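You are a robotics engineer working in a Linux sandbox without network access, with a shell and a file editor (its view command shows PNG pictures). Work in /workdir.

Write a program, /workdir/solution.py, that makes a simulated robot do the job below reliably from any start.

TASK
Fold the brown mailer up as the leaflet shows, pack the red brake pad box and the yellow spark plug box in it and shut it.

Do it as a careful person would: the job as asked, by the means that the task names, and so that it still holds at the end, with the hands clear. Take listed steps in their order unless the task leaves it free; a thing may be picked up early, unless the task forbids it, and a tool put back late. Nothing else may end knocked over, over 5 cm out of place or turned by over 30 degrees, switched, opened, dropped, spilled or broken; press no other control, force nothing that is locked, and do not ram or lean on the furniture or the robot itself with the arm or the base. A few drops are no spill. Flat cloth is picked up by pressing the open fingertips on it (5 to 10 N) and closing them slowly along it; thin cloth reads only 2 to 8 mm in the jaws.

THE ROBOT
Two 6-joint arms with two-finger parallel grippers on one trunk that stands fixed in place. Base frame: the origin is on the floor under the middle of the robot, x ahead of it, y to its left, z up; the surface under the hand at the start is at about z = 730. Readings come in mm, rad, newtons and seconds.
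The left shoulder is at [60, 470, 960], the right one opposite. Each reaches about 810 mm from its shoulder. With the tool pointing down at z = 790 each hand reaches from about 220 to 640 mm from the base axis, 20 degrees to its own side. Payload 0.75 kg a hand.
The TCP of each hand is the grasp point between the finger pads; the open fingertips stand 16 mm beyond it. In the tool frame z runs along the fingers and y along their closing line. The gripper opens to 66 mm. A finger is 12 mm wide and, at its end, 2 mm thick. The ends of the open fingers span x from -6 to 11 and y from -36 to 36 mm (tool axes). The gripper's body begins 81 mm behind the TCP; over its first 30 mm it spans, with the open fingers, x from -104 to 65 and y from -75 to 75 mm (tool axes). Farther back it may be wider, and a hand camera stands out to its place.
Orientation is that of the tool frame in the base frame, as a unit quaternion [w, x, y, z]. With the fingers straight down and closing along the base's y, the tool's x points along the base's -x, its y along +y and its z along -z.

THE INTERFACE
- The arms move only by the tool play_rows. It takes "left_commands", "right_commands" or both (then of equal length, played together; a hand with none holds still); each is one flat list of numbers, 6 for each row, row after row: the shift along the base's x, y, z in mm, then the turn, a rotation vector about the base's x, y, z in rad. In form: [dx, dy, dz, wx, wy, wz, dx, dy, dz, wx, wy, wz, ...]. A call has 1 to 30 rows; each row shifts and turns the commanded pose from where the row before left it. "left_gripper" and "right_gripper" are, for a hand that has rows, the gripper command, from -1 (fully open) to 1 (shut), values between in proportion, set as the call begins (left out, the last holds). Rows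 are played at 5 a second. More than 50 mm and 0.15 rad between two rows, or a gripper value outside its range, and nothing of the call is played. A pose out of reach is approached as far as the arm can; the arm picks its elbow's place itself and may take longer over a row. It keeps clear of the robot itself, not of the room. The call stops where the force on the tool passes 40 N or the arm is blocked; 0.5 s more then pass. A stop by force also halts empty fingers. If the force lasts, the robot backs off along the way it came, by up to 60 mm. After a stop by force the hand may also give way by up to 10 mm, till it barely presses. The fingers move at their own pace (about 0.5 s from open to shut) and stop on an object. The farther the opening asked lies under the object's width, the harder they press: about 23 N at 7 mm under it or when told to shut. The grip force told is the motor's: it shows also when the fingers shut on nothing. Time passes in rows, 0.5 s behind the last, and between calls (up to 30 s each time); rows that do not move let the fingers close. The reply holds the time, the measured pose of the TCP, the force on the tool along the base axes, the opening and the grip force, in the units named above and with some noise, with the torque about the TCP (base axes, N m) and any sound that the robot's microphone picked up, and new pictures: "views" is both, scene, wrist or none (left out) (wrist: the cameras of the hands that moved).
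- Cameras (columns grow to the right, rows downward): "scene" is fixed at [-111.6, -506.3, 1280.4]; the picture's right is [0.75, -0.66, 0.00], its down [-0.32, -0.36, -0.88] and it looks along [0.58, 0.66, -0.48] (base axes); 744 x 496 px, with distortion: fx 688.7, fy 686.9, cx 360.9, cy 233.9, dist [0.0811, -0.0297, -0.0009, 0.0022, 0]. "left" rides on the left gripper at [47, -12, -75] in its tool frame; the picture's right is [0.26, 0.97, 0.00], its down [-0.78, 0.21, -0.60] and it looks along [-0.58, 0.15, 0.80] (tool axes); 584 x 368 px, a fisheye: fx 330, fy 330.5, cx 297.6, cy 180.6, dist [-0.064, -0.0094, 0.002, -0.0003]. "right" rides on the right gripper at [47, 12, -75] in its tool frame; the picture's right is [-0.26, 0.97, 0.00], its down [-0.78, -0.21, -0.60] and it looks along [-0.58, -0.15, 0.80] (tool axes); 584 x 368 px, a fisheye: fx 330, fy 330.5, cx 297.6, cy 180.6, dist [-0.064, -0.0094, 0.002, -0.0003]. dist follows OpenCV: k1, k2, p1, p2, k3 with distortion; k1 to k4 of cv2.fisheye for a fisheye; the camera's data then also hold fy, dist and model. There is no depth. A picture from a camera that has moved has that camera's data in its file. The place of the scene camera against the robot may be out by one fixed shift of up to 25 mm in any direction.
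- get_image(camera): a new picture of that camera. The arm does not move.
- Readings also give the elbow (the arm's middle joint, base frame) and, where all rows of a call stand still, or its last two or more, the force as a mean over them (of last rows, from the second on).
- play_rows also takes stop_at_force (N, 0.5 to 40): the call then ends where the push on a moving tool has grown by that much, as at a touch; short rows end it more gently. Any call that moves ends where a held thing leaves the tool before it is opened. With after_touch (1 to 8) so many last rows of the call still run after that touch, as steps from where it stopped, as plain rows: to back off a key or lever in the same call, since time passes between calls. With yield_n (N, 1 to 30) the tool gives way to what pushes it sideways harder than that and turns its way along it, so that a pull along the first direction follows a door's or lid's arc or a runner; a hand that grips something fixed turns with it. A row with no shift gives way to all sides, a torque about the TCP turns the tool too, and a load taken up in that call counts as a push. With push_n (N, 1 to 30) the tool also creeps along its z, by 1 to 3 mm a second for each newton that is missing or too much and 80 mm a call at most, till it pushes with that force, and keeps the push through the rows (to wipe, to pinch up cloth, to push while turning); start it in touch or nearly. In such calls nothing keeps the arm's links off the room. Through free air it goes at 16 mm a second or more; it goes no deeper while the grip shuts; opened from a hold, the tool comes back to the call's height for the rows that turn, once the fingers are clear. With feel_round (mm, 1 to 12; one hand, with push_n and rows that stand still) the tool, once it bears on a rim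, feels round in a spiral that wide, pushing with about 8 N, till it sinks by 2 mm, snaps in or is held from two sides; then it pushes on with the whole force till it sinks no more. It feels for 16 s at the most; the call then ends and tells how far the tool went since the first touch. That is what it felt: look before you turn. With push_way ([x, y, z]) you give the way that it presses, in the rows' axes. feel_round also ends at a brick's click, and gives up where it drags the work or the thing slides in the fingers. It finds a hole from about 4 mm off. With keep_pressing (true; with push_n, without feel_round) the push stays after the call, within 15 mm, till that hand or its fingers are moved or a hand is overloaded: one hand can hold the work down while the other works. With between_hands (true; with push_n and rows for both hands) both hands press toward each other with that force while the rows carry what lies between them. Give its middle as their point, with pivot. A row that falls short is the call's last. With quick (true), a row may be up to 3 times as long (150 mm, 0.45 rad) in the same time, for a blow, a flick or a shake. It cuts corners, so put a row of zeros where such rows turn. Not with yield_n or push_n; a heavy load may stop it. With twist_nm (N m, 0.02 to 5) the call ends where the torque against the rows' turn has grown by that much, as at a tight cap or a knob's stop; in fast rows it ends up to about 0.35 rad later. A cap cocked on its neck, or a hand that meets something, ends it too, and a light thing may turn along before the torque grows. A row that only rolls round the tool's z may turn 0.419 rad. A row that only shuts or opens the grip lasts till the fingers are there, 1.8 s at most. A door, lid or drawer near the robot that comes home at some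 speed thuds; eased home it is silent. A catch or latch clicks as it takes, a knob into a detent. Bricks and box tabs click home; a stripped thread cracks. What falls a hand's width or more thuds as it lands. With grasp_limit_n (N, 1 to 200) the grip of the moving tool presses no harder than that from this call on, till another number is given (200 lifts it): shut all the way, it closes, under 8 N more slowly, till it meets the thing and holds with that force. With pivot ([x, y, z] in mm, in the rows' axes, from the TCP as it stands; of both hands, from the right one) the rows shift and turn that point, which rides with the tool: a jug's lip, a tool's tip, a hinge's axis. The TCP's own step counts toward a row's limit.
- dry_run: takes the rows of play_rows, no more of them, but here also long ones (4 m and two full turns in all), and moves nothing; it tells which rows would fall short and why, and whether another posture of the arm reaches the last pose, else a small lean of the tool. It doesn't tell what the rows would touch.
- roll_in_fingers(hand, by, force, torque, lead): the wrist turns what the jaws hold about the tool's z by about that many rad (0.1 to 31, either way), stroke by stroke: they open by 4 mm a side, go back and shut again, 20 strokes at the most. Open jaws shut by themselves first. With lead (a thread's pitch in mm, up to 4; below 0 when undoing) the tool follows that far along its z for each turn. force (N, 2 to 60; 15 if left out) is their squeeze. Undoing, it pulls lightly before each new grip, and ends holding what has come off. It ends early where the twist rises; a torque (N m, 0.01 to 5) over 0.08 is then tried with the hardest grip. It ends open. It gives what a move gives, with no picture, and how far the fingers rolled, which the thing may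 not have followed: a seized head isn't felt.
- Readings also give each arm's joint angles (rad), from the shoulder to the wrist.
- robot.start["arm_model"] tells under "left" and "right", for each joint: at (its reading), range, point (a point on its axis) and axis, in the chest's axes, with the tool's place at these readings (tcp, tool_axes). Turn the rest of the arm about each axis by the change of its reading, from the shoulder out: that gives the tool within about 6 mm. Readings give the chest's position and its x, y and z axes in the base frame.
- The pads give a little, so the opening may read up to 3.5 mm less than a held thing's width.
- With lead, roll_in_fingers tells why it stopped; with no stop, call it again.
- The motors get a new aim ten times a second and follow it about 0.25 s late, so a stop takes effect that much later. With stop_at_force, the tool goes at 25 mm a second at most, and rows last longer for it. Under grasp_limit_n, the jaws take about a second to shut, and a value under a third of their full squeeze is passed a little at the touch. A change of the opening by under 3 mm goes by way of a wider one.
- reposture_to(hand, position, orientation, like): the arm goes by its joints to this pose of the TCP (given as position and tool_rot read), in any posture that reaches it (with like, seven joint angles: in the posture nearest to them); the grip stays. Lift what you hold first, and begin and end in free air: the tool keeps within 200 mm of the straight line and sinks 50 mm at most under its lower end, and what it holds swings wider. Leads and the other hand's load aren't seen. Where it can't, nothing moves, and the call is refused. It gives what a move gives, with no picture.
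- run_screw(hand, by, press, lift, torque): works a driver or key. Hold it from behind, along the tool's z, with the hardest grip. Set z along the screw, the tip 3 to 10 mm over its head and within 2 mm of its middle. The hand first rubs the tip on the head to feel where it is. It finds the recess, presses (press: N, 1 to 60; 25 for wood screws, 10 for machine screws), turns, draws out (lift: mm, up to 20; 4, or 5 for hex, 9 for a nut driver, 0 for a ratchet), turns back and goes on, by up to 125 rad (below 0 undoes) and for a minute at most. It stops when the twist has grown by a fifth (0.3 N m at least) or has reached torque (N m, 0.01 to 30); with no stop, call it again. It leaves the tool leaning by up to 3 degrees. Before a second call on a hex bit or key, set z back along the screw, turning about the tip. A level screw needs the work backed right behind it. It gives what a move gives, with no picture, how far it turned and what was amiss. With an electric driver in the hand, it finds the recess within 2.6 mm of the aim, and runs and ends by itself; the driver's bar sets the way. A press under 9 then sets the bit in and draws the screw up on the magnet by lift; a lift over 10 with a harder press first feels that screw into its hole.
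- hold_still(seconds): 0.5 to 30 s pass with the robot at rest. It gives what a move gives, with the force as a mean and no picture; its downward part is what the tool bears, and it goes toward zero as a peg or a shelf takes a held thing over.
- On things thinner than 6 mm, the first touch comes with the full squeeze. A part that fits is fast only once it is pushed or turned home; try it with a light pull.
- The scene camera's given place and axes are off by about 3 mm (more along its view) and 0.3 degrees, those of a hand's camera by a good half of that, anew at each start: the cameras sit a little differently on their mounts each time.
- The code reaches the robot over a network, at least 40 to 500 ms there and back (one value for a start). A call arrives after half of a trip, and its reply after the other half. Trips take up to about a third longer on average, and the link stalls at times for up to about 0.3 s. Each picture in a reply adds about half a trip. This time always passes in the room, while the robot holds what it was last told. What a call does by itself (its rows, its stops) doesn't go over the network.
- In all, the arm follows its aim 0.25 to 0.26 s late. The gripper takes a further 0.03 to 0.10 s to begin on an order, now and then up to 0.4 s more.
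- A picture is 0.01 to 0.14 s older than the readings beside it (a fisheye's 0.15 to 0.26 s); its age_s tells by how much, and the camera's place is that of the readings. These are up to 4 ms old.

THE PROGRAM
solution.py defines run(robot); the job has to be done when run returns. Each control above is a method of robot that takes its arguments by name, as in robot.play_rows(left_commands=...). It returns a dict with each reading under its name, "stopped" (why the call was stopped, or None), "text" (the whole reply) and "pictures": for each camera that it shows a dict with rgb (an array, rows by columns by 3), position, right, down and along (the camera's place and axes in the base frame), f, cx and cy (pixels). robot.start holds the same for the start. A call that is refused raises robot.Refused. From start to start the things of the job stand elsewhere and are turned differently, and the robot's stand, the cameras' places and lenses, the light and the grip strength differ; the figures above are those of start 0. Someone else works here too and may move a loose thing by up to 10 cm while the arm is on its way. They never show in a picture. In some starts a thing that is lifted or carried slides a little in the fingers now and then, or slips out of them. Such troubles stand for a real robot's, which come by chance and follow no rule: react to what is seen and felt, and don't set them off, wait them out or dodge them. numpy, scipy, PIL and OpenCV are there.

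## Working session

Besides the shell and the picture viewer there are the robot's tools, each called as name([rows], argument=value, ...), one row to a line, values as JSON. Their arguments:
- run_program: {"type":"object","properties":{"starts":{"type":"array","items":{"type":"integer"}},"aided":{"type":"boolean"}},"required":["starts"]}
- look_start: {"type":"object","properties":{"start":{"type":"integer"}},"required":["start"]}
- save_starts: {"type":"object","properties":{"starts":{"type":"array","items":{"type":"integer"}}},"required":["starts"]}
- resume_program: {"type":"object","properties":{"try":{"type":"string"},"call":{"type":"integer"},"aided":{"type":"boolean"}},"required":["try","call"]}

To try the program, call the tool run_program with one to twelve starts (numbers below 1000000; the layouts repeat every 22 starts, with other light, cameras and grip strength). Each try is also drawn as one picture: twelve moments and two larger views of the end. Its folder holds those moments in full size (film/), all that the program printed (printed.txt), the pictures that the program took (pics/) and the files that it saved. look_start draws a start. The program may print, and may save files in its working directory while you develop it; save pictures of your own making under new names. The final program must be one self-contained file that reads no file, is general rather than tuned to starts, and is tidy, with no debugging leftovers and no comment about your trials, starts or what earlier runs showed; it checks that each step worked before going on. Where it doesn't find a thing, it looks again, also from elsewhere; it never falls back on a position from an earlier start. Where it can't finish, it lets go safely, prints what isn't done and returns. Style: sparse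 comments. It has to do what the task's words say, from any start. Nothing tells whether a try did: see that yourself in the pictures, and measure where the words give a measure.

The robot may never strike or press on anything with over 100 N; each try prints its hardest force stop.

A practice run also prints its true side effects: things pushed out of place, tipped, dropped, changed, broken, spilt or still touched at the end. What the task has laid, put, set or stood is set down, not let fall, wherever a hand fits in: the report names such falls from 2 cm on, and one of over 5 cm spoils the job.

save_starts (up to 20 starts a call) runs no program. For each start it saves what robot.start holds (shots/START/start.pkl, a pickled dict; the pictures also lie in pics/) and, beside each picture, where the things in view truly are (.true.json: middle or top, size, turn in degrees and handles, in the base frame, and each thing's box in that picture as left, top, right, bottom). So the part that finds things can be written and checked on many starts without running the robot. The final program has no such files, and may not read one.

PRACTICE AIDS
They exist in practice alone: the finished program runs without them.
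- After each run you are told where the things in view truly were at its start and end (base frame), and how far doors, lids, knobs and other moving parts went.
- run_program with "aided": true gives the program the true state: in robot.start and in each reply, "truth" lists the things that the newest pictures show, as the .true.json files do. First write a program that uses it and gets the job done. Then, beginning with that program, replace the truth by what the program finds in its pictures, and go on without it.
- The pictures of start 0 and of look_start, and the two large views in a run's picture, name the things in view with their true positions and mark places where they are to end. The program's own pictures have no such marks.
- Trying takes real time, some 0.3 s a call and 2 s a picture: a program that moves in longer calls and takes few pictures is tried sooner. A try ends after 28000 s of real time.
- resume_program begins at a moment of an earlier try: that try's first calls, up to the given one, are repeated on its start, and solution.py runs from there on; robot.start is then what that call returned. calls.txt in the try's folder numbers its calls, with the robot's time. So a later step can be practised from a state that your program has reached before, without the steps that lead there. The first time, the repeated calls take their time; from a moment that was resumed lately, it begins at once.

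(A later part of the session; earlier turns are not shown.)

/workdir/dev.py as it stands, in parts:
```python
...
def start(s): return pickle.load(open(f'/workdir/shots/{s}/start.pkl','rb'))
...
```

View /workdir/tmp/a.png

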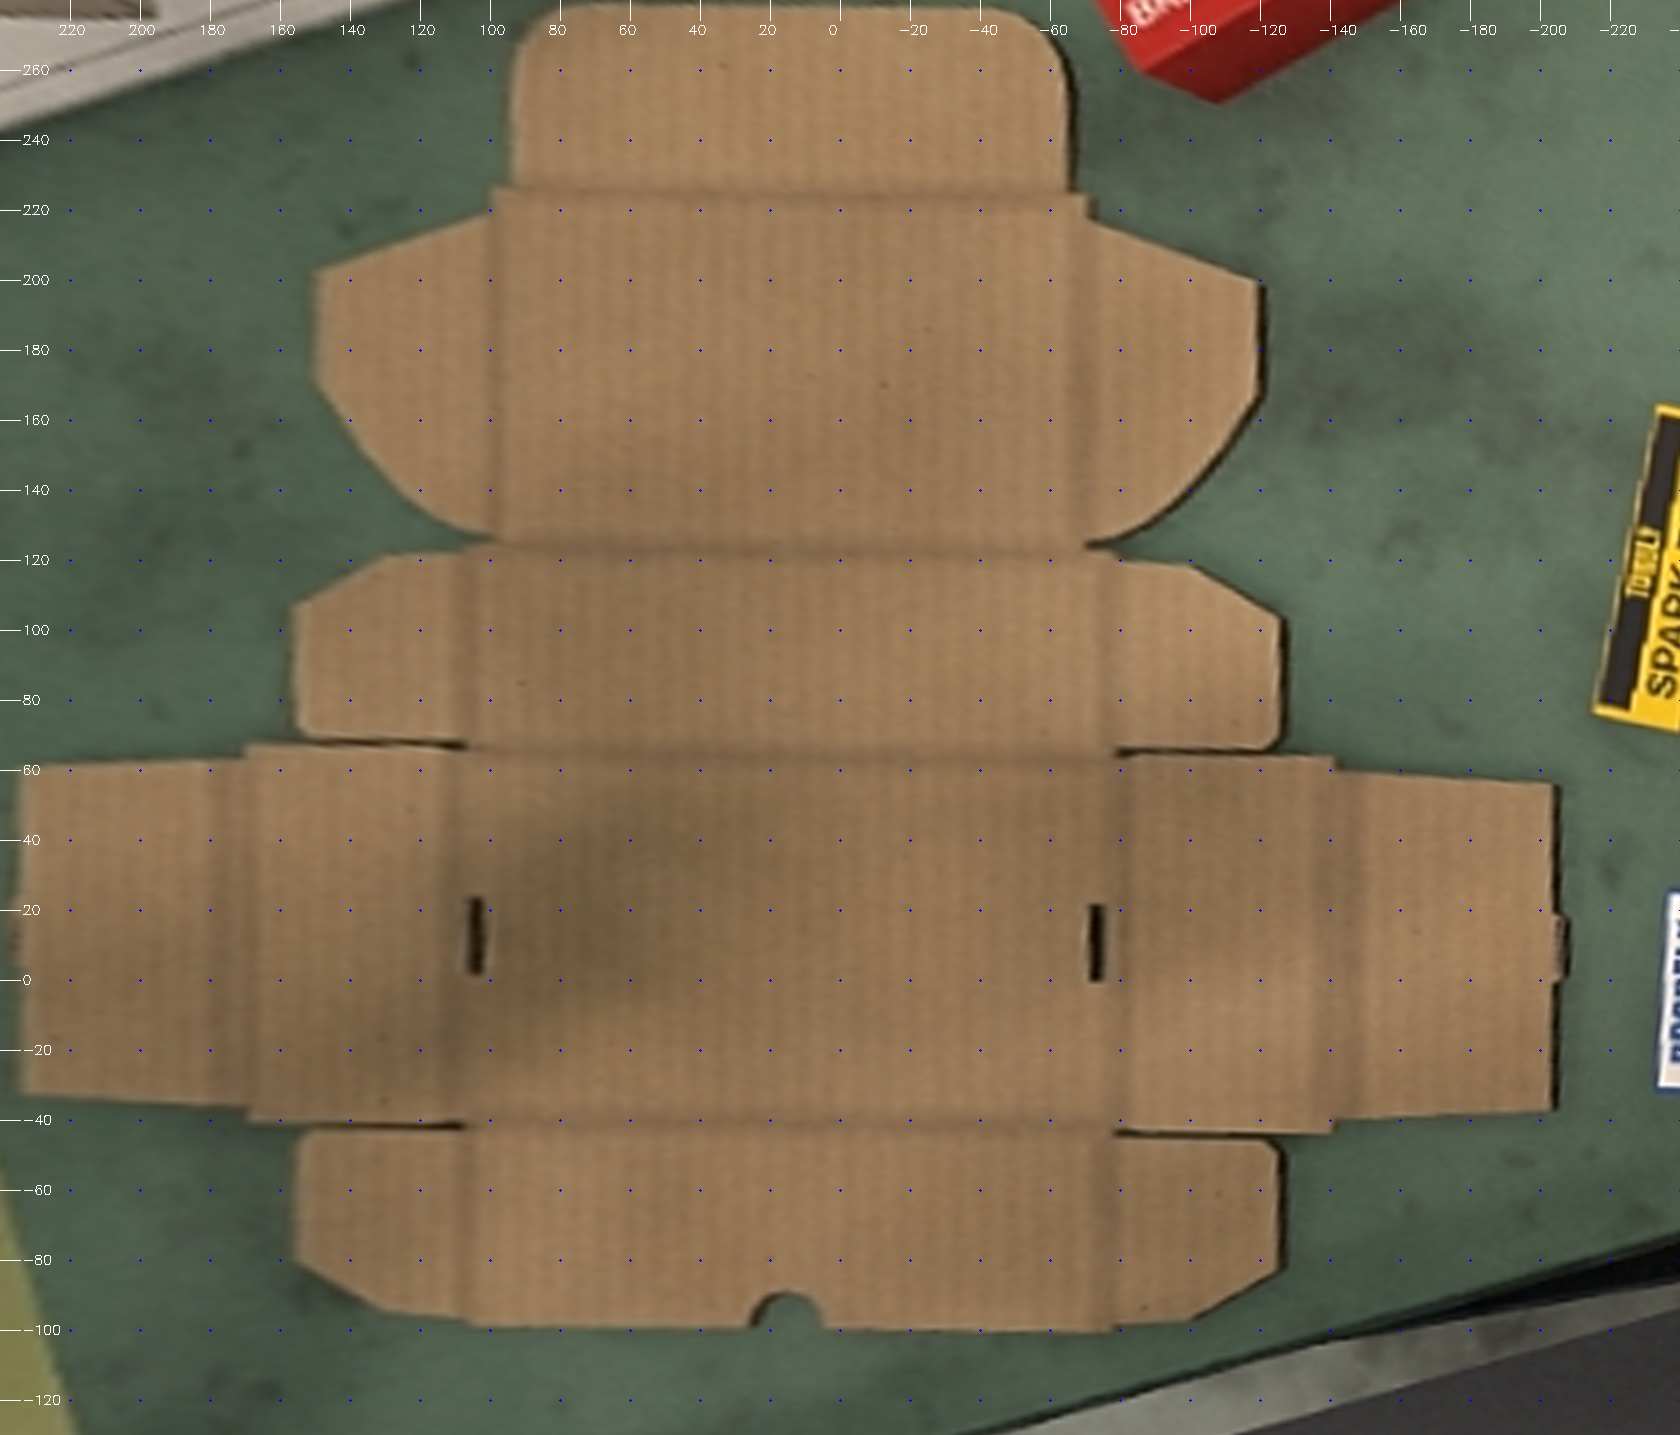

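```bash
mkdir -p /workdir/src; cd /workdir; cat > src/base.py <<'E'
import numpy as np
import cv2
from scipy.spatial.transform import Rotation as Rot

HANDS = ('left', 'right')
SIGN = {'left': 1, 'right': -1}
EX, EY, EZ = np.eye(3)


def vec(*a):
    return np.array(a, float)


def unit(v):
    return np.asarray(v, float) / np.linalg.norm(v)


def rot(v):
    return Rot.from_rotvec(v).as_matrix()


def rotvec(R):
    return Rot.from_matrix(R).as_rotvec()


def pose(R, p):
    T = np.eye(4)
    T[:3, :3], T[:3, 3] = R, p
    return T


def inv(T):
    return pose(T[:3, :3].T, -T[:3, :3].T @ T[:3, 3])


def apply(T, P):
    return np.asarray(P, float) @ T[:3, :3].T + T[:3, 3]


def axes(z, x):
    """Tool orientation with the fingers along z and the camera side nearest to x."""
    z = unit(z)
    x = unit(x - np.dot(x, z) * z)
    return np.stack([x, np.cross(z, x), z], 1)


def blend(A, B, t):
    return pose(rot(t * rotvec(B[:3, :3] @ A[:3, :3].T)) @ A[:3, :3], A[:3, 3] + t * (B[:3, 3] - A[:3, 3]))


def read_pose(reply, hand):
    w, x, y, z = reply[hand + '_tool_rot']
    return pose(Rot.from_quat([x, y, z, w]).as_matrix(), reply[hand + '_position'])


UPPER, FORE, TOOL, BEND = 305.9, 300.0, 199.7, 0.1974
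LIMITS = vec((-3.05, 3.05), (-1.81, 1.22), (0.035, 3.1), (-3.05, 3.05), (-1.83, 2.19), (-3.05, 3.05))


def joints_for(hand, T):
    """Joint angles for a tool pose and the reach that is left over (mm)."""
    s = SIGN[hand]
    w = T[:3, 3] - TOOL * T[:3, 2] - vec(60, 470 * s, 960)
    az, r, d = np.arctan2(w[1], w[0]), np.hypot(w[0], w[1]), np.linalg.norm(w)
    spare = UPPER + FORE - d
    d = min(d, UPPER + FORE - 1e-3)
    up = np.arctan2(r, w[2]) - np.arccos(np.clip((UPPER ** 2 + d * d - FORE ** 2) / (2 * UPPER * d), -1, 1))
    fore = np.arctan2(r - UPPER * np.sin(up), w[2] - UPPER * np.cos(up))
    L = (rot(az * EZ) @ rot(fore * EY)).T @ T[:3, :3]
    a, b, c = Rot.from_matrix(L).as_euler('ZYZ')
    return vec(-s * az, up - BEND, fore - up + BEND, -s * a, b, -s * c), spare
E
cat > tmp/t.py <<'E'
import sys; sys.path.insert(0,'/workdir')
exec(open('/workdir/src/base.py').read())
from dev import start
np.set_printoptions(precision=3,suppress=True)
for s in range(3):
    d=start(s)
    for h in HANDS: print(joints_for(h,read_pose(d,h)),d[h+'_joint angles'])
print(joints_for('left',read_pose({'left_position':[466.2, 59.7, 948.1],'left_tool_rot':[0.17, 0.003, 0.985, 0.002]},'left')),[0.88, 0.674, 0.0, 0.967, -0.272, 1.292, 0.92])
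E
python3 tmp/t.py
```

```text
(array([0.914, 0.324, 1.31 , 0.002, 1.522, 0.912]), np.float64(91.37998331555264)) [0.915, 0.326, 0.0, 1.307, 0.002, 1.524, 0.911]
(array([0.436, 0.258, 1.426, 0.002, 1.472, 0.431]), np.float64(110.82581352226276)) [0.436, 0.26, 0.0, 1.424, 0.003, 1.473, 0.431]
(array([0.919, 0.345, 1.271, 0.001, 1.541, 0.915]), np.float64(85.22323299509549)) [0.918, 0.347, 0.0, 1.269, 0.002, 1.543, 0.915]
(array([ 0.709,  0.119,  1.519, -0.002,  1.516,  0.705]), np.float64(127.58025127729752)) [0.709, 0.12, 0.0, 1.517, -0.002, 1.518, 0.705]
(array([ 0.914,  0.325,  1.357, -0.002,  1.476,  0.911]), np.float64(98.94135996843534)) [0.913, 0.328, 0.0, 1.354, 0.0, 1.478, 0.909]
(array([ 0.582,  0.119,  1.425, -0.   ,  1.612,  0.578]), np.float64(110.51398330892488)) [0.583, 0.12, 0.0, 1.422, 0.0, 1.614, 0.578]
(array([ 0.881,  0.672,  0.97 , -0.274,  1.29 ,  0.923]), np.float64(44.66428242633515)) [0.88, 0.674, 0.0, 0.967, -0.272, 1.292, 0.92]
```

```bash
cd /workdir; cat > src/rig0.py <<'E'
import pickle, json, os
np.set_printoptions(precision=1, suppress=True, linewidth=200)
class Rig:
    def __init__(self, robot):
        self.robot = robot
        self.last = robot.start
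        self.cmd = {h: read_pose(robot.start, h) for h in HANDS}
        self.log = [robot.start]
    def line(self, h, goal, step=25, turn=0.1):
        A = self.cmd[h]
        n = int(max(1, np.ceil(np.linalg.norm(goal[:3, 3] - A[:3, 3]) / step), np.ceil(np.linalg.norm(rotvec(goal[:3, :3] @ A[:3, :3].T)) / turn)))
        return [blend(A, goal, (i + 1) / n) for i in range(n)]
    def play(self, paths, still=2, views='none', **kw):
        n = max(len(p) for p in paths.values()) + still
        paths = {h: p + [p[-1]] * (n - len(p)) for h, p in paths.items()}
        for k in range(0, n, 30):
            args = {}
            for h, p in paths.items():
                rows = []
                for T in p[k:k + 30]:
                    A = self.cmd[h]
                    rows += list(T[:3, 3] - A[:3, 3]) + list(rotvec(T[:3, :3] @ A[:3, :3].T))
                    self.cmd[h] = T
                args[h + '_commands'] = [float(x) for x in rows]
            self.last = self.robot.play_rows(**args, views=views if k + 30 >= n else 'none', **kw)
            self.last['cmd'] = dict(self.cmd)
            self.log.append(self.last)
            if self.last['stopped']: break
        return self.last
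    def go(self, h, goal, step=25, turn=0.1, **kw):
        return self.play({h: self.line(h, goal, step, turn)}, **kw)
    def save(self):
        pickle.dump(self.log, open('log.pkl', 'wb'))
E
cat > src/exp_cal.py <<'E'
def run(robot):
    rig = Rig(robot)
    m = [t for t in robot.start['truth'] if t['name'] == 'brown mailer'][0]
    c = vec(*m['centre'])
    rng = np.random.default_rng(1)
    print(os.getcwd())
    park = {h: pose(axes(-EZ, -EX), (330, 300 * SIGN[h], 1000)) for h in HANDS}
    rig.play({h: rig.line(h, park[h]) for h in HANDS})
    try:
        print(robot.dry_run(left_commands=[300,-300,-100,0,0,0]))
    except Exception as e: print(e)
    for h in HANDS:
        s = SIGN[h]; n = 0
        while n < 26:
            az = -s * rng.uniform(-0.3, 2.0)
            d = vec(np.cos(az), np.sin(az), 0)
            tilt = rng.uniform(-0.6, 0.6)
            z = -EZ * np.cos(tilt) + d * np.sin(tilt)
            R = axes(z, -d)
            R = rot(d * rng.uniform(-.4, .4)) @ R
            hgt = rng.uniform(790, 920)
            look = R @ vec(-0.4, 0.15 * s, 0.9)
            p = c + vec(30, 0, 0) + look / look[2] * (hgt + 60 - 731) - R @ vec(47, 0, -75) + np.r_[rng.uniform(-40, 40, 2), 0]
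            T = pose(R, p)
            if not (220 < p[0] < 470 and abs(p[1]) < 300 and p[1] * s > -60 and p[2] > 790): continue
            path = rig.line(h, T)
            if any(joints_for(h, P)[1] < 15 or abs(joints_for(h, P)[0][5]) > 2.8 or not 0.35 < joints_for(h, P)[0][4] < 2.05 for P in path): continue
            r = rig.play({h: path}, views='wrist'); n += 1
            G = read_pose(r, h)
            print(h, p, G[:3, 3] - p, np.degrees(rotvec(G[:3, :3] @ R.T)), r[h + '_contact_force'], r['stopped'])
        rig.go(h, park[h])
    rig.save()
E
cat src/base.py src/rig0.py src/exp_cal.py > solution.py
```

```text
(no output)
```

run_program(starts=[0,4], aided=true)

```text
start 0: the program ran to its end; ended at 194 s after 56 calls; force stops 0; side effects: none; picture: runs/005_start0/film.png
truly, at the start (base frame, mm): brown mailer middle [326.0, 69.0, 731.0], turned -91.0 degrees; red brake pad box middle [545.0, -132.0, 741.0], turned -55.0 degrees; brown mailer inside top [330.0, 69.0, 733.0], turned -91.0 degrees; yellow spark plug box middle [529.0, -232.0, 741.0], turned 115.0 degrees; round orange lens middle [405.0, -300.0, 754.0], turned -90.0 degrees; round orange lens middle [305.0, -300.0, 754.0], turned -90.0 degrees; brown mailer left outer wall middle [330.0, 192.0, 731.0], turned to -0.0 degrees (shut 90.0, open 0.0); chrome reflector bowl middle [370.0, -385.0, 741.0], turned -90.0 degrees; brown mailer back wall middle [407.0, 67.0, 731.0], turned to -0.0 degrees (shut 90.0, open 0.0); brown mailer front wall middle [246.0, 71.0, 731.0], turned to 0.0 degrees (shut 90.0, open 0.0); brown mailer left back ear middle [408.0, 180.0, 731.0], turned to 0.0 degrees (shut 90.0, open 0.0); brown mailer left front ear middle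 [250.0, 184.0, 731.0], turned to -0.0 degrees (shut 90.0, open 0.0); brown mailer left wall top middle [330.0, 224.0, 731.0], turned to -0.0 degrees (shut 90.0, open 0.0); blue jet kit box middle [342.0, -197.0, 739.0], turned -74.0 degrees; black lamp housing middle [485.0, -435.0, 744.0], turned -90.0 degrees; brown mailer left inner wall middle [331.0, 256.0, 731.0], turned to -0.0 degrees (shut 90.0, open 0.0)
truly, at the end (base frame, mm): brown mailer middle [326.0, 69.0, 731.0], turned -91.0 degrees; red brake pad box middle [545.0, -132.0, 741.0], turned -55.0 degrees; brown mailer inside top [330.0, 69.0, 733.0], turned -91.0 degrees; yellow spark plug box middle [529.0, -232.0, 741.0], turned 115.0 degrees; round orange lens middle [305.0, -300.0, 754.0], turned -90.0 degrees; round orange lens middle [405.0, -300.0, 754.0], turned -90.0 degrees; large white bulb middle [280.0, -417.0, 757.0], turned -90.0 degrees; chrome reflector bowl middle [370.0, -385.0, 741.0], turned -90.0 degrees; brown mailer left inner wall middle [331.0, 256.0, 731.0], turned to -0.0 degrees (shut 90.0, open 0.0); blue jet kit box middle [342.0, -197.0, 739.0], turned -74.0 degrees; brown mailer left wall top middle [330.0, 224.0, 731.0], turned to -0.0 degrees (shut 90.0, open 0.0); brown mailer left outer wall middle [330.0, 192.0, 731.0], turned to -0.0 degrees (shut 90.0, open 0.0); small orange bulb middle [280.0, -465.0, 754.0], turned -90.0 degrees; red reflector button middle [360.0, -457.0, 737.0], turned -90.0 degrees; brown mailer left front ear middle [250.0, 184.0, 731.0], turned to -0.0 degrees (shut 90.0, open 0.0); brown mailer left back ear middle [408.0, 180.0, 731.0], turned to 0.0 degrees (shut 90.0, open 0.0)
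truly, parts that move: brown mailer left outer wall turns from 90 (shut) to 0 (open) degrees: -0 at the start, -0 to -0 on the way, -0 at the end; brown mailer back wall turns from 90 (shut) to 0 (open) degrees: -0 at the start, -0 to -0 on the way, -0 at the end; brown mailer front wall turns from 90 (shut) to 0 (open) degrees: 0 at the start, 0 to 0 on the way, 0 at the end; brown mailer left back ear turns from 90 (shut) to 0 (open) degrees: 0 at the start, 0 to 0 on the way, 0 at the end; brown mailer left front ear turns from 90 (shut) to 0 (open) degrees: -0 at the start, -0 to -0 on the way, -0 at the end; brown mailer left wall top turns from 90 (shut) to 0 (open) degrees: -0 at the start, -0 to -0 on the way, -0 at the end; brown mailer left inner wall turns from 90 (shut) to 0 (open) degrees: -0 at the start, -0 to -0 on the way, -0 at the end; brown mailer right front ear turns from 90 (shut) to 0 (open) degrees: -0 at the start, -0 to -0 on the way, -0 at the end
.5  46.8 871.8] [-0.6  3.9 -7.1] [0.6 0.9 0.5] [6.2, -9.8, -1.6] None
left [362.2 104.3 835.2] [-1.6  3.7  0.1] [-0.3 -0.2  0.6] [-7.9, 8.0, 1.1] None
left [371.3 208.9 906.4] [-2.5  0.9 -3.7] [ 1.   2.5 -0.8] [8.0, -5.5, -1.2] None
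left [319.9  57.2 850.4] [-4.1  6.5  0.4] [-0.1  0.1  0.1] [-4.8, 6.8, 2.4] None
right [314.3 -12.2 800.5] [-1.1 -6.1  1.8] [-0.2  1.1 -0.3] [-2.9, -7.2, 3.0] None
right [233.1  52.6 891.9] [ 0.9 -2.6 -0.6] [-0.1  0.6  0.7] [-2.6, -13.0, 0.1] None
right [252.3 -57.5 922.4] [ 1.1 -1.3 -6.2] [-0.6  0.9 -0.1] [3.8, 9.5, -2.1] None
right [227.2  19.5 912.5] [ 1.1 -5.8  0.6] [ 0.1 -0.2  0.2] [-2.7, -11.1, -0.6] None
right [387.   13.3 864.5] [-0.1 -4.  -2.3] [-0.8 -0.7 -0.7] [-10.7, -10.0, -0.1] None
right [286.5 -19.7 869.8] [ 0.5 -6.  -9.6] [-1.   0.4 -0.1] [5.2, 9.9, -3.5] None
right [317.1 -15.4 897.8] [-3.3 -3.2  0.8] [0.5 0.6 0.1] [-5.9, -10.2, -1.0] None
right [345.6  37.6 827.1] [ 1.7 -5.6 -1. ] [-0.1  0.8 -0.1] [-6.8, -9.9, 1.4] None
right [357.7 -20.5 820.7] [ -1.9  -4.4 -14.5] [-0.7  1.9 -0.4] [8.8, 9.3, -6.4] None
right [312.   30.1 901.3] [ 0.4 -3.7 -1.5] [-0.3 -0.4 -0.3] [-5.5, -10.6, -0.3] None
right [323.6   2.6 854.1] [ -4.3  -3.5 -10.3] [-1.   1.8  0.2] [6.9, 11.3, -3.0] None
right [266.7  30.4 866.8] [-2.1 -4.   1.8] [ 0.2 -0.1  0.3] [-2.8, -11.2, -0.1] None
right [ 401.7 -101.7  893.8] [-3.  -3.8  3.7] [-0.   1.4 -0.5] [-8.0, -6.3, -0.4] None
right [241.1  -2.9 868.3] [-1.3 -7.1  4. ] [ 0.1 -0.4  0.2] [-1.8, -9.1, 0.3] None
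right [ 364.4 -145.   934.3] [-1.2 -4.7  3.2] [ 0.3  1.1 -0.5] [-6.0, -3.1, -1.2] None
right [ 380.6 -141.5  886.4] [-2.1 -4.1  2.5] [ 0.2  1.1 -0.2] [-8.2, -4.2, 0.3] None
right [282.1  48.2 835.6] [-2.4 -4.9  1.2] [-0.6 -0.5 -0.6] [-4.9, -10.5, 1.3] None
right [339.5 -87.8 855.5] [-1.7 -3.5  0.6] [-0.3  1.4 -0.7] [-5.9, -3.9, -0.8] None
right [353.7  25.9 822.2] [-3.1 -4.   0.3] [-0.   1.  -0.4] [-6.6, -7.8, 2.8] None
right [326.7  46.1 840.9] [ -3.4  -8.2 -16.8] [-1.3  1.1 -0.1] [0.7, 1.5, -5.8] None
right [ 268.8 -124.9  889.9] [ 0.2 -2.3 -3. ] [-0.4  1.4 -0.3] [6.0, 6.5, -2.5] None
right [353.1  15.9 796.6] [-4.7 -5.1  0.4] [-0.1  1.  -0.2] [-9.7, -10.9, 3.1] None
right [ 333.5 -139.4  894.3] [-5.4 -1.8 -6.3] [-0.3  1.9  0.2] [6.7, 6.8, -2.2] None
right [247.7  16.5 908.5] [-2.7 -4.3 -1.1] [0.2 0.  0.2] [-2.8, -9.7, -0.4] None
right [386.  -68.1 862.3] [-4.3 -4.2  1.3] [ 0.1  1.2 -0.4] [-7.7, -7.0, 2.0] None
right [226.8 -15.9 899.5] [-4.7 -5.2  0.9] [0.2 0.3 0.3] [-2.0, -8.6, -0.9] None

start 4: the program ran to its end; ended at 199 s after 56 calls; force stops 0; side effects: none; picture: runs/005_start4/film.png
truly, at the start (base frame, mm): brown mailer middle [306.0, 24.0, 731.0], turned -98.0 degrees; red brake pad box middle [545.0, -137.0, 741.0], turned 14.0 degrees; brown mailer inside top [310.0, 24.0, 733.0], turned -98.0 degrees; yellow spark plug box middle [524.0, -251.0, 741.0], turned 76.0 degrees; round orange lens middle [405.0, -300.0, 754.0], turned -90.0 degrees; round orange lens middle [305.0, -300.0, 754.0], turned -90.0 degrees; chrome reflector bowl middle [370.0, -385.0, 741.0], turned -90.0 degrees; blue jet kit box middle [324.0, -230.0, 739.0], turned -90.0 degrees; large white bulb middle [280.0, -417.0, 757.0], turned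 -90.0 degrees; brown mailer left outer wall middle [324.0, 146.0, 731.0], turned to -0.0 degrees (shut 90.0, open 0.0); brown mailer left back ear middle [400.0, 124.0, 731.0], turned to 0.0 degrees (shut 90.0, open 0.0); brown mailer back wall middle [386.0, 13.0, 731.0], turned to -0.0 degrees (shut 90.0, open 0.0); black lamp housing middle [485.0, -435.0, 744.0], turned -90.0 degrees; brown mailer left wall top middle [328.0, 178.0, 731.0], turned to -0.0 degrees (shut 90.0, open 0.0); red reflector button middle [360.0, -457.0, 737.0], turned -90.0 degrees; brown mailer left front ear middle [244.0, 147.0, 731.0], turned to -0.0 degrees (shut 90.0, open 0.0)
truly, at the end (base frame, mm): brown mailer middle [306.0, 24.0, 731.0], turned -98.0 degrees; red brake pad box middle [545.0, -137.0, 741.0], turned 14.0 degrees; brown mailer inside top [310.0, 24.0, 733.0], turned -98.0 degrees; yellow spark plug box middle [524.0, -251.0, 741.0], turned 76.0 degrees; round orange lens middle [305.0, -300.0, 754.0], turned -90.0 degrees; round orange lens middle [405.0, -300.0, 754.0], turned -90.0 degrees; large white bulb middle [280.0, -417.0, 757.0], turned -90.0 degrees; chrome reflector bowl middle [370.0, -385.0, 741.0], turned -90.0 degrees; blue jet kit box middle [324.0, -230.0, 739.0], turned -90.0 degrees; brown mailer left inner wall middle [333.0, 209.0, 731.0], turned to -0.0 degrees (shut 90.0, open 0.0); small orange bulb middle [280.0, -465.0, 754.0], turned -90.0 degrees; brown mailer left wall top middle [328.0, 178.0, 731.0], turned to -0.0 degrees (shut 90.0, open 0.0); red reflector button middle [360.0, -457.0, 737.0], turned -90.0 degrees; bulb rack middle [280.0, -465.0, 737.0], turned -90.0 degrees; brown mailer right inner wall middle [279.0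, -160.0, 731.0], turned to -0.0 degrees (shut 90.0, open 0.0); brown mailer left outer wall middle [324.0, 146.0, 731.0], turned to -0.0 degrees (shut 90.0, open 0.0)
truly, parts that move: brown mailer left outer wall turns from 90 (shut) to 0 (open) degrees: -0 at the start, -0 to -0 on the way, -0 at the end; brown mailer left back ear turns from 90 (shut) to 0 (open) degrees: 0 at the start, 0 to 0 on the way, 0 at the end; brown mailer back wall turns from 90 (shut) to 0 (open) degrees: -0 at the start, -0 to -0 on the way, -0 at the end; brown mailer left wall top turns from 90 (shut) to 0 (open) degrees: -0 at the start, -0 to -0 on the way, -0 at the end; brown mailer left front ear turns from 90 (shut) to 0 (open) degrees: -0 at the start, -0 to -0 on the way, -0 at the end; brown mailer left inner wall turns from 90 (shut) to 0 (open) degrees: -0 at the start, -0 to -0 on the way, -0 at the end; brown mailer right inner wall turns from 90 (shut) to 0 (open) degrees: -0 at the start, -0 to -0 on the way, -0 at the end; brown mailer front wall turns from 90 (shut) to 0 (open) degrees: 0 at the start, 0 to 0 on the way, 0 at the end
-5.1, 7.8, 2.7] None
left [248.3  28.1 839.7] [-2.2  5.8 -7.9] [0.6 1.3 0.4] [5.4, -9.6, -4.6] None
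left [278.6 -39.2 885.6] [-2.1  5.1  0.3] [-0.4 -0.1  0.5] [-6.9, 16.3, -1.8] None
left [299.2 -26.3 883.7] [ -2.9   5.7 -14.3] [1.3 0.4 0.2] [10.2, -16.8, -1.8] None
right [294.3 -57.2 800.5] [-2.5 -6.4 -0. ] [-0.3  1.2 -0.2] [-3.4, -6.9, 2.0] None
right [247.4  38.7 793.1] [  6.2 -23.1  -0.3] [-0.8  0.2  6.4] [-2.8, -10.2, 2.6] None
right [280.4  40.5 842.9] [  6.8 -22.    0.1] [ 0.2 -1.3  6.4] [-5.9, -11.2, 0.9] None
right [287.1  45.7 816.4] [  5.3 -23.3 -12.1] [-0.5 -1.8  5.4] [4.6, 9.4, -4.2] None
right [290.6  28.9 855.6] [  8.2 -22.   -0.8] [ 0.4 -0.4  6. ] [-6.2, -15.1, -0.1] None
right [ 232.3 -102.5  922.4] [  8.3 -19.1  -0.8] [-0.6 -0.7  6.1] [4.6, 8.9, -0.3] None
right [271.   30.4 853.9] [  5.9 -19.8  -0.6] [ 0.6 -0.7  6.8] [-5.5, -13.2, 0.1] None
right [329.7  39.8 811.7] [  6.4 -20.    1.3] [0.1 1.9 6.5] [-2.6, -6.0, 2.0] None
right [344.5 -15.5 795.8] [  3.6 -23.5 -11.6] [ 2.7 -0.5  4.8] [11.5, 12.6, -5.4] None
right [367.  -31.7 864.5] [  3.7 -20.4 -11.6] [ 1.5 -2.6  4.5] [3.4, 4.0, -4.1] None
right [268.4   4.1 864.1] [  6.8 -19.   -3.8] [0.6 2.  5.8] [4.0, 9.4, 0.4] None
right [307.9  36.  790.1] [  5.7 -21.5  -0.3] [ 1.4 -0.8  6. ] [-4.7, -8.0, 2.5] None
right [266.5 -64.7 869.8] [  7.8 -19.1  -5.4] [-0.5 -1.6  6.2] [4.5, 9.1, -3.7] None
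right [297.1 -60.4 897.8] [  6.3 -20.4   1.3] [1.  1.4 5.9] [-5.1, -8.4, -0.3] None
right [325.6  -7.4 827.1] [  6.4 -23.5   0.8] [ 2.1 -0.1  5.5] [-6.5, -7.5, 2.3] None
right [337.7 -65.5 820.7] [ 10.  -17.6   4.1] [ 3.4 -1.   4.9] [0.1, -0.8, 3.0] None
right [292.  -14.9 901.3] [  7.8 -21.1  -5.4] [-0.3 -2.   5.5] [-1.7, -3.7, -3.4] None
right [303.6 -42.4 854.1] [  7.9 -16.5   6.7] [ 1.4 -0.   6.5] [0.4, 1.5, 2.5] None
right [324.   49.  827.8] [  8.7 -19.9  -0.6] [ 0.7 -1.6  5.8] [-9.3, -15.3, 0.0] None
right [246.7 -14.6 866.8] [  8.6 -18.2  -6.8] [-1.2 -0.2  6.2] [3.8, 13.0, -3.7] None
right [ 381.7 -146.7  893.8] [  6.1 -18.7   3.5] [ 2.7 -0.2  5.5] [-8.0, -4.9, 0.2] None
right [221.1 -47.9 868.3] [  8.5 -20.5   2.3] [-1.2 -1.6  5.8] [-2.1, -7.7, 1.0] None
right [328.5  -8.3 822.9] [  5.8 -20.    3.9] [2.7 0.9 5.3] [-9.1, -11.3, 0.5] None
right [ 344.4 -190.   934.3] [ 10.  -16.3  -0.8] [ 2.  -0.3  5.8] [7.9, 4.9, -1.6] None
right [ 360.6 -186.5  886.4] [  4.9 -18.    4. ] [ 3.6 -0.8  5.2] [-8.0, -3.2, 0.6] None
right [262.1   3.2 835.6] [  5.3 -21.    3.2] [-0.2 -3.3  5.7] [-4.5, -9.8, 0.5] None
```

```bash
cd /workdir; ls runs runs/*start4; head -30 runs/*start4/printed.txt | cut -c1-600
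```

```text
runs:
002_start1
004_start0
005_start0
005_start4

runs/005_start4:
calls.txt
film
film.png
log.pkl
pics
printed.txt
solution.py
/workdir/runs/005_start4
{'stopped': None, 'text': 'left hand would fall short: row 1 (row 1: the arm is stretched; short by 162.0 mm and 0.0 rad; no clear posture reaches the last pose from here)', 'left hand would fall short': 'row 1 (row 1: the arm is stretched; short by 162.0 mm and 0.0 rad; no clear posture reaches the last pose from here)', 'truth': [{'name': 'brown mailer', 'centre': [306.0, 24.0, 731.0], 'size': [186.0, 103.0, 3.0], 'yaw': -98.0, 'tilt': 0, 'foot_top_z': [730.0, 733.0]}, {'name': 'red brake pad box', 'centre': [545.0, -137.0, 741.0], 'size': [46.0, 70.0, 22.0], 'yaw': 14.0, 'tilt': 0, 'foot_to
left [330.1  22.4 803. ] [-1.5  4.4  0.3] [-0.3  0.1  0.1] [-11.2, 16.0, 1.3] None
left [297.9 132.3 826.3] [-2.6  2.4 -3.6] [ 1.1  2.1 -0.3] [5.5, -7.5, -4.8] None
left [282.5  17.  834.1] [-3.   4.1  1.1] [-0.6  1.1 -0.2] [-6.1, 15.3, 0.1] None
left [309.6 117.2 836.2] [-3.1  2.8 -4. ] [ 0.8  2.4 -0.8] [6.8, -7.7, -5.2] None
left [270.8 -10.3 878. ] [-0.7  4.9  0.8] [ 0.2 -0.5 -0.4] [-4.5, 11.5, -0.4] None
left [288.8  63.2 829.8] [-3.3  4.4 -6.2] [ 1.3  2.1 -0.4] [4.3, -10.5, -4.9] None
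left [329.7  19.1 805.5] [-1.9  5.1  0.4] [ 0.1 -0.2  0.4] [-6.9, 9.5, 2.5] None
left [313.8 228.9 894.5] [-0.1  0.9 -1.1] [ 0.6  2.4 -0.2] [7.7, -4.4, -2.7] None
left [310.1  29.5 842.8] [-0.7  6.  -0.9] [0.2 1.1 0.4] [-8.0, 11.1, 0.2] None
left [236.7  86.3 895.8] [ 0.9  2.7 -4.4] [ 0.2  1.5 -0. ] [5.0, -9.1, -1.9] None
left [305.9  77.  881.2] [-0.3  3.8  0.3] [0.6 1.6 0.6] [-5.6, 10.3, 0.2] None
left [296.7  61.9 880.8] [-0.2  5.1 -8. ] [0.4 0.7 0.1] [8.9, -11.0, -2.3] None
left [273.8  98.9 828. ] [-0.3  5.6 -5. ] [0.5 1.8 0.1] [5.6, -8.7, -3.8] None
left [350.7  37.3 844.9] [-2.2  6.1 -0.4] [-0.2  0.5  0.2] [-7.9, 8.4, 0.0] None
left [289.9  51.3 891.7] [ -1.9   5.2 -10.7] [1.2 2.2 0.6] [1.8, -1.3, -4.1] None
left [300.9  66.8 846.8] [-1.7  4.1 -8.6] [1.7 2.3 0.4] [5.6, -12.1, -4.2] None
left [253.5  77.3 855.2] [-2.3  3.2 -5. ] [ 0.3  0.7 -0.3] [5.5, -8.2, -3.6] None
left [326.6  75.8 828.4] [-3.7  3.7 -0.1] [ 0.1  1.9 -0. ] [-5.6, 7.9, 1.0] None
left [326.3  17.2 838. ] [-3.2  3.8  0.6] [ 0.3 -0.4  0.3] [-10.7, 15.3, 0.5] None
left [269.5   1.8 871.8] [ -1.6   5.4 -10.7] [0.8 0.6 0.4] [7.3, -11.9, -2.6] None
left [342.2  59.3 835.2] [0.4 4.8 0.5] [ 0.3 -0.2  1. ] [-9.0, 7.3, 1.3] None
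left [351.3 163.9 906.4] [-1.6  2.7 -4.5] [ 1.   2.6 -0.2] [8.1, -5.0, -2.4] None
left [299.9  12.2 850.4] [-1.2  6.9 -0.4] [0.1 0.  0.5] [-5.1, 7.8, 2.7] None
left [248.3  28.1 839.7] [-2.2  5.8 -7.9] [0.6 1.3 0.4] [5.4, -9.6, -4.6] None
left [278.6 -39.2 885.6] [-2.1  5.1  0.3] [-0.4 -0.1  0.5] [-6.9, 16.3, -1.8] None
left [299.2 -26.3 883.7] [ -2.9   5.7 -14.3] [1.3 0.4 0.2] [10.2, -16.8, -1.8] None
right [294.3 -57.2 800.5] [-2.5 -6.4 -0. ] [-0.3  1.2 -0.2] [-3.4, -6.9, 2.0] None
right [247.4  38.7 793.1] [  6.2 -23.1  -0.3] [-0.8  0.2  6.4] [-2.8, -10.2, 2.6] None
```

```bash
cd /workdir; cat > tmp/t.py <<'E'
import sys,pickle; sys.path.insert(0,'/workdir')
exec(open('/workdir/src/base.py').read())
np.set_printoptions(precision=3,suppress=True,linewidth=200)
L=pickle.load(open('runs/005_start4/log.pkl','rb'))
k0=set(L[2].keys())
for i,r in enumerate(L[1:],1):
    if set(r.keys())-k0-{"right joints allow a turn about the tool's z of",'right_mean force'} or i in(30,31): print(i,set(r.keys())-k0, r['text'][:200], r['cmd']['right'])
print(L[31]['text'])
L=pickle.load(open('runs/005_start0/log.pkl','rb'))
for i,r in enumerate(L[2:24],2):
    h='left'
    q=np.array(r[h+'_joint angles'])[[0,1,3,4,5,6]]
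    qc=joints_for(h,r['cmd'][h])[0]; qm=joints_for(h,read_pose(r,h))[0]
    qp=joints_for(h,L[i-1]['cmd'][h])[0]
    print((qm-qc)*1000//1,np.sign(qc-qp),(qm-q)*1000//1,r['pictures'][h]['age_s'])
E
python3 tmp/t.py
```

```text
30 {"right joints allow a turn about the tool's z of", 'right hand out of reach, approached as far as the arm can'} time_s: 114.9
left_position: [327.3, 299.9, 1001.1]
left_tool_rot: [-0.004, -0.001, 1.0, -0.005]
left_contact_force: [6.1, -4.4, 0.1]
left_wrist_torque: [-0.15, -0.13, 0.01]
left_opening: 66.0
left_gr [[ -0.257  -0.912   0.319 247.449]
 [ -0.941   0.312   0.133  38.712]
 [ -0.221  -0.266  -0.938 793.123]
 [  0.      0.      0.      1.   ]]
31 {"right joints allow a turn about the tool's z of"} time_s: 118.3
left_position: [327.0, 300.2, 1001.2]
left_tool_rot: [-0.004, -0.001, 1.0, -0.005]
left_contact_force: [5.0, -2.5, 0.0]
left_mean force: [4.87, -3.4, -0.57]
left_wrist_torque: [-0.12, -0 [[ -0.943  -0.331   0.042 280.406]
 [ -0.328   0.943   0.063  40.464]
 [ -0.06    0.046  -0.997 842.917]
 [  0.      0.      0.      1.   ]]
time_s: 118.3
left_position: [327.0, 300.2, 1001.2]
left_tool_rot: [-0.004, -0.001, 1.0, -0.005]
left_contact_force: [5.0, -2.5, 0.0]
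left_mean force: [4.87, -3.4, -0.57]
left_wrist_torque: [-0.12, -0.12, 0.03]
left_opening: 66.0
left_gripper_force: 0.0
left_joint angles: [0.559, -0.119, 0.0, 1.904, 0.014, 1.358, 0.557]
left_elbow: [79.8, 456.7, 1265.0]
right_position: [287.2, 18.5, 843.0]
right_tool_rot: [0.036, -0.222, 0.974, 0.029]
right_contact_force: [-5.9, -11.2, 0.9]
right_mean force: [-5.23, -11.58, 0.84]
right_wrist_torque: [0.17, -0.17, 0.07]
right_opening: 66.0
right_gripper_force: 0.0
right_joint angles: [1.143, 0.709, 0.0, 1.227, -0.024, 1.115, 0.705]
right_elbow: [160.0, -251.1, 1149.2]
right joints allow a turn about the tool's z of: [2.269, -3.665]
chest position: [0.1, 0.1, 960.1]
chest axes: [[1.0, 0.0, 0.0], [0.0, 1.0, 0.0], [0.0, 0.0, 1.0]]
[  1. -19.  21.   0.   1.   3.] [ 1.  1.  1. -1. -1.  1.] [ 0. -2.  0. -4. -3.  3.] 0.209
[  3. -31.  54.  -4. -31.   1.] [-1.  1. -1.  1.  1. -1.] [-1. -2.  2. -1.  0.  0.] 0.21
[ -6.  12. -13.   5.  42.  -6.] [-1. -1.  1.  1. -1. -1.] [-1. -1.  1.  1.  2. -1.] 0.235
[ -7.  -5.   4.  16.   4. -15.] [ 1.  1. -1. -1.  1.  1.] [ 0. -2.  3. -2. -1.  1.] 0.234
[ -4.   7.  -8. -12.  40.   7.] [-1. -1.  1.  1. -1. -1.] [ 0. -2.  0. -4.  0.  4.] 0.217
[ -1. -14.  17.  -6.  -8.  -5.] [ 1.  1. -1. -1.  1.  1.] [-1. -1.  0.  0.  1.  2.] 0.218
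[ -3.   8. -13.  44.  34. -51.] [-1. -1.  1. -1. -1. -1.] [-2. -1.  0.  0. -1. -3.] 0.219
[-13.  -6.   1.  52.   0. -63.] [ 1. -1.  1. -1. -1.  1.] [ 0. -2.  1. -5. -2.  4.] 0.231
[  1. -24.  37.   0. -23.  -3.] [-1.  1. -1.  1.  1.  1.] [-1. -2.  3.  0. -4.  0.] 0.221
[ -4.  15. -24. -11.  44.   6.] [-1. -1.  1.  1. -1. -1.] [-1. -1.  1.  1.  0. -2.] 0.233
[-7. -2.  3. 11. 18. -9.] [ 1.  1. -1. -1.  1.  1.] [-1. -1.  1. -1. -1. -1.] 0.219
[-15.   0.   3.  37.  12. -42.] [ 1. -1.  1. -1. -1.  1.] [-1. -2.  1. -1. -1.  0.] 0.24
[-9.  3. -6. 20. 27. -5.] [-1.  1. -1. -1.  1. -1.] [-1. -2.  2.  0. -1. -1.] 0.227
[-4.  4.  8.  2.  2. -8.] [-1. -1.  1.  1. -1.  1.] [ 0. -1. -1. -1.  1.  0.] 0.238
[-13.   3.  -3.  44.  26. -43.] [ 1. -1.  1. -1. -1. -1.] [-1. -1.  2. -1. -1.  0.] 0.237
[ -5. -18.  34.  17.  -5. -22.] [-1.  1. -1.  1.  1.  1.] [-2. -3.  4.  0. -2.  0.] 0.222
[-11.  25.  -1.  20.  21. -10.] [ 1. -1. -1. -1.  1. -1.] [-1. -3.  2.  1. -1. -1.] 0.22
[-12.  17. -16.  40.  26. -45.] [ 1. -1.  1. -1. -1. -1.] [-2. -3.  2. -1. -4.  1.] 0.238
[-2. -2.  2.  1. 16. -8.] [-1. -1.  1.  1. -1.  1.] [ 0. -1.  0. -4. -2.  4.] 0.216
[  0. -39.  80.   3. -50. -11.] [-1.  1. -1. -1.  1.  1.] [ 0. -4.  5. -2. -5.  1.] 0.225
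[ -8.  20. -12.  18.  39. -21.] [-1. -1.  1.  1. -1. -1.] [ 0. -2.  2.  1. -4. -1.] 0.24
[  0. -21.  35.   0. -18.  -8.] [ 1.  1. -1. -1.  1.  1.] [-1. -2.  1.  0.  0.  1.] 0.232
```

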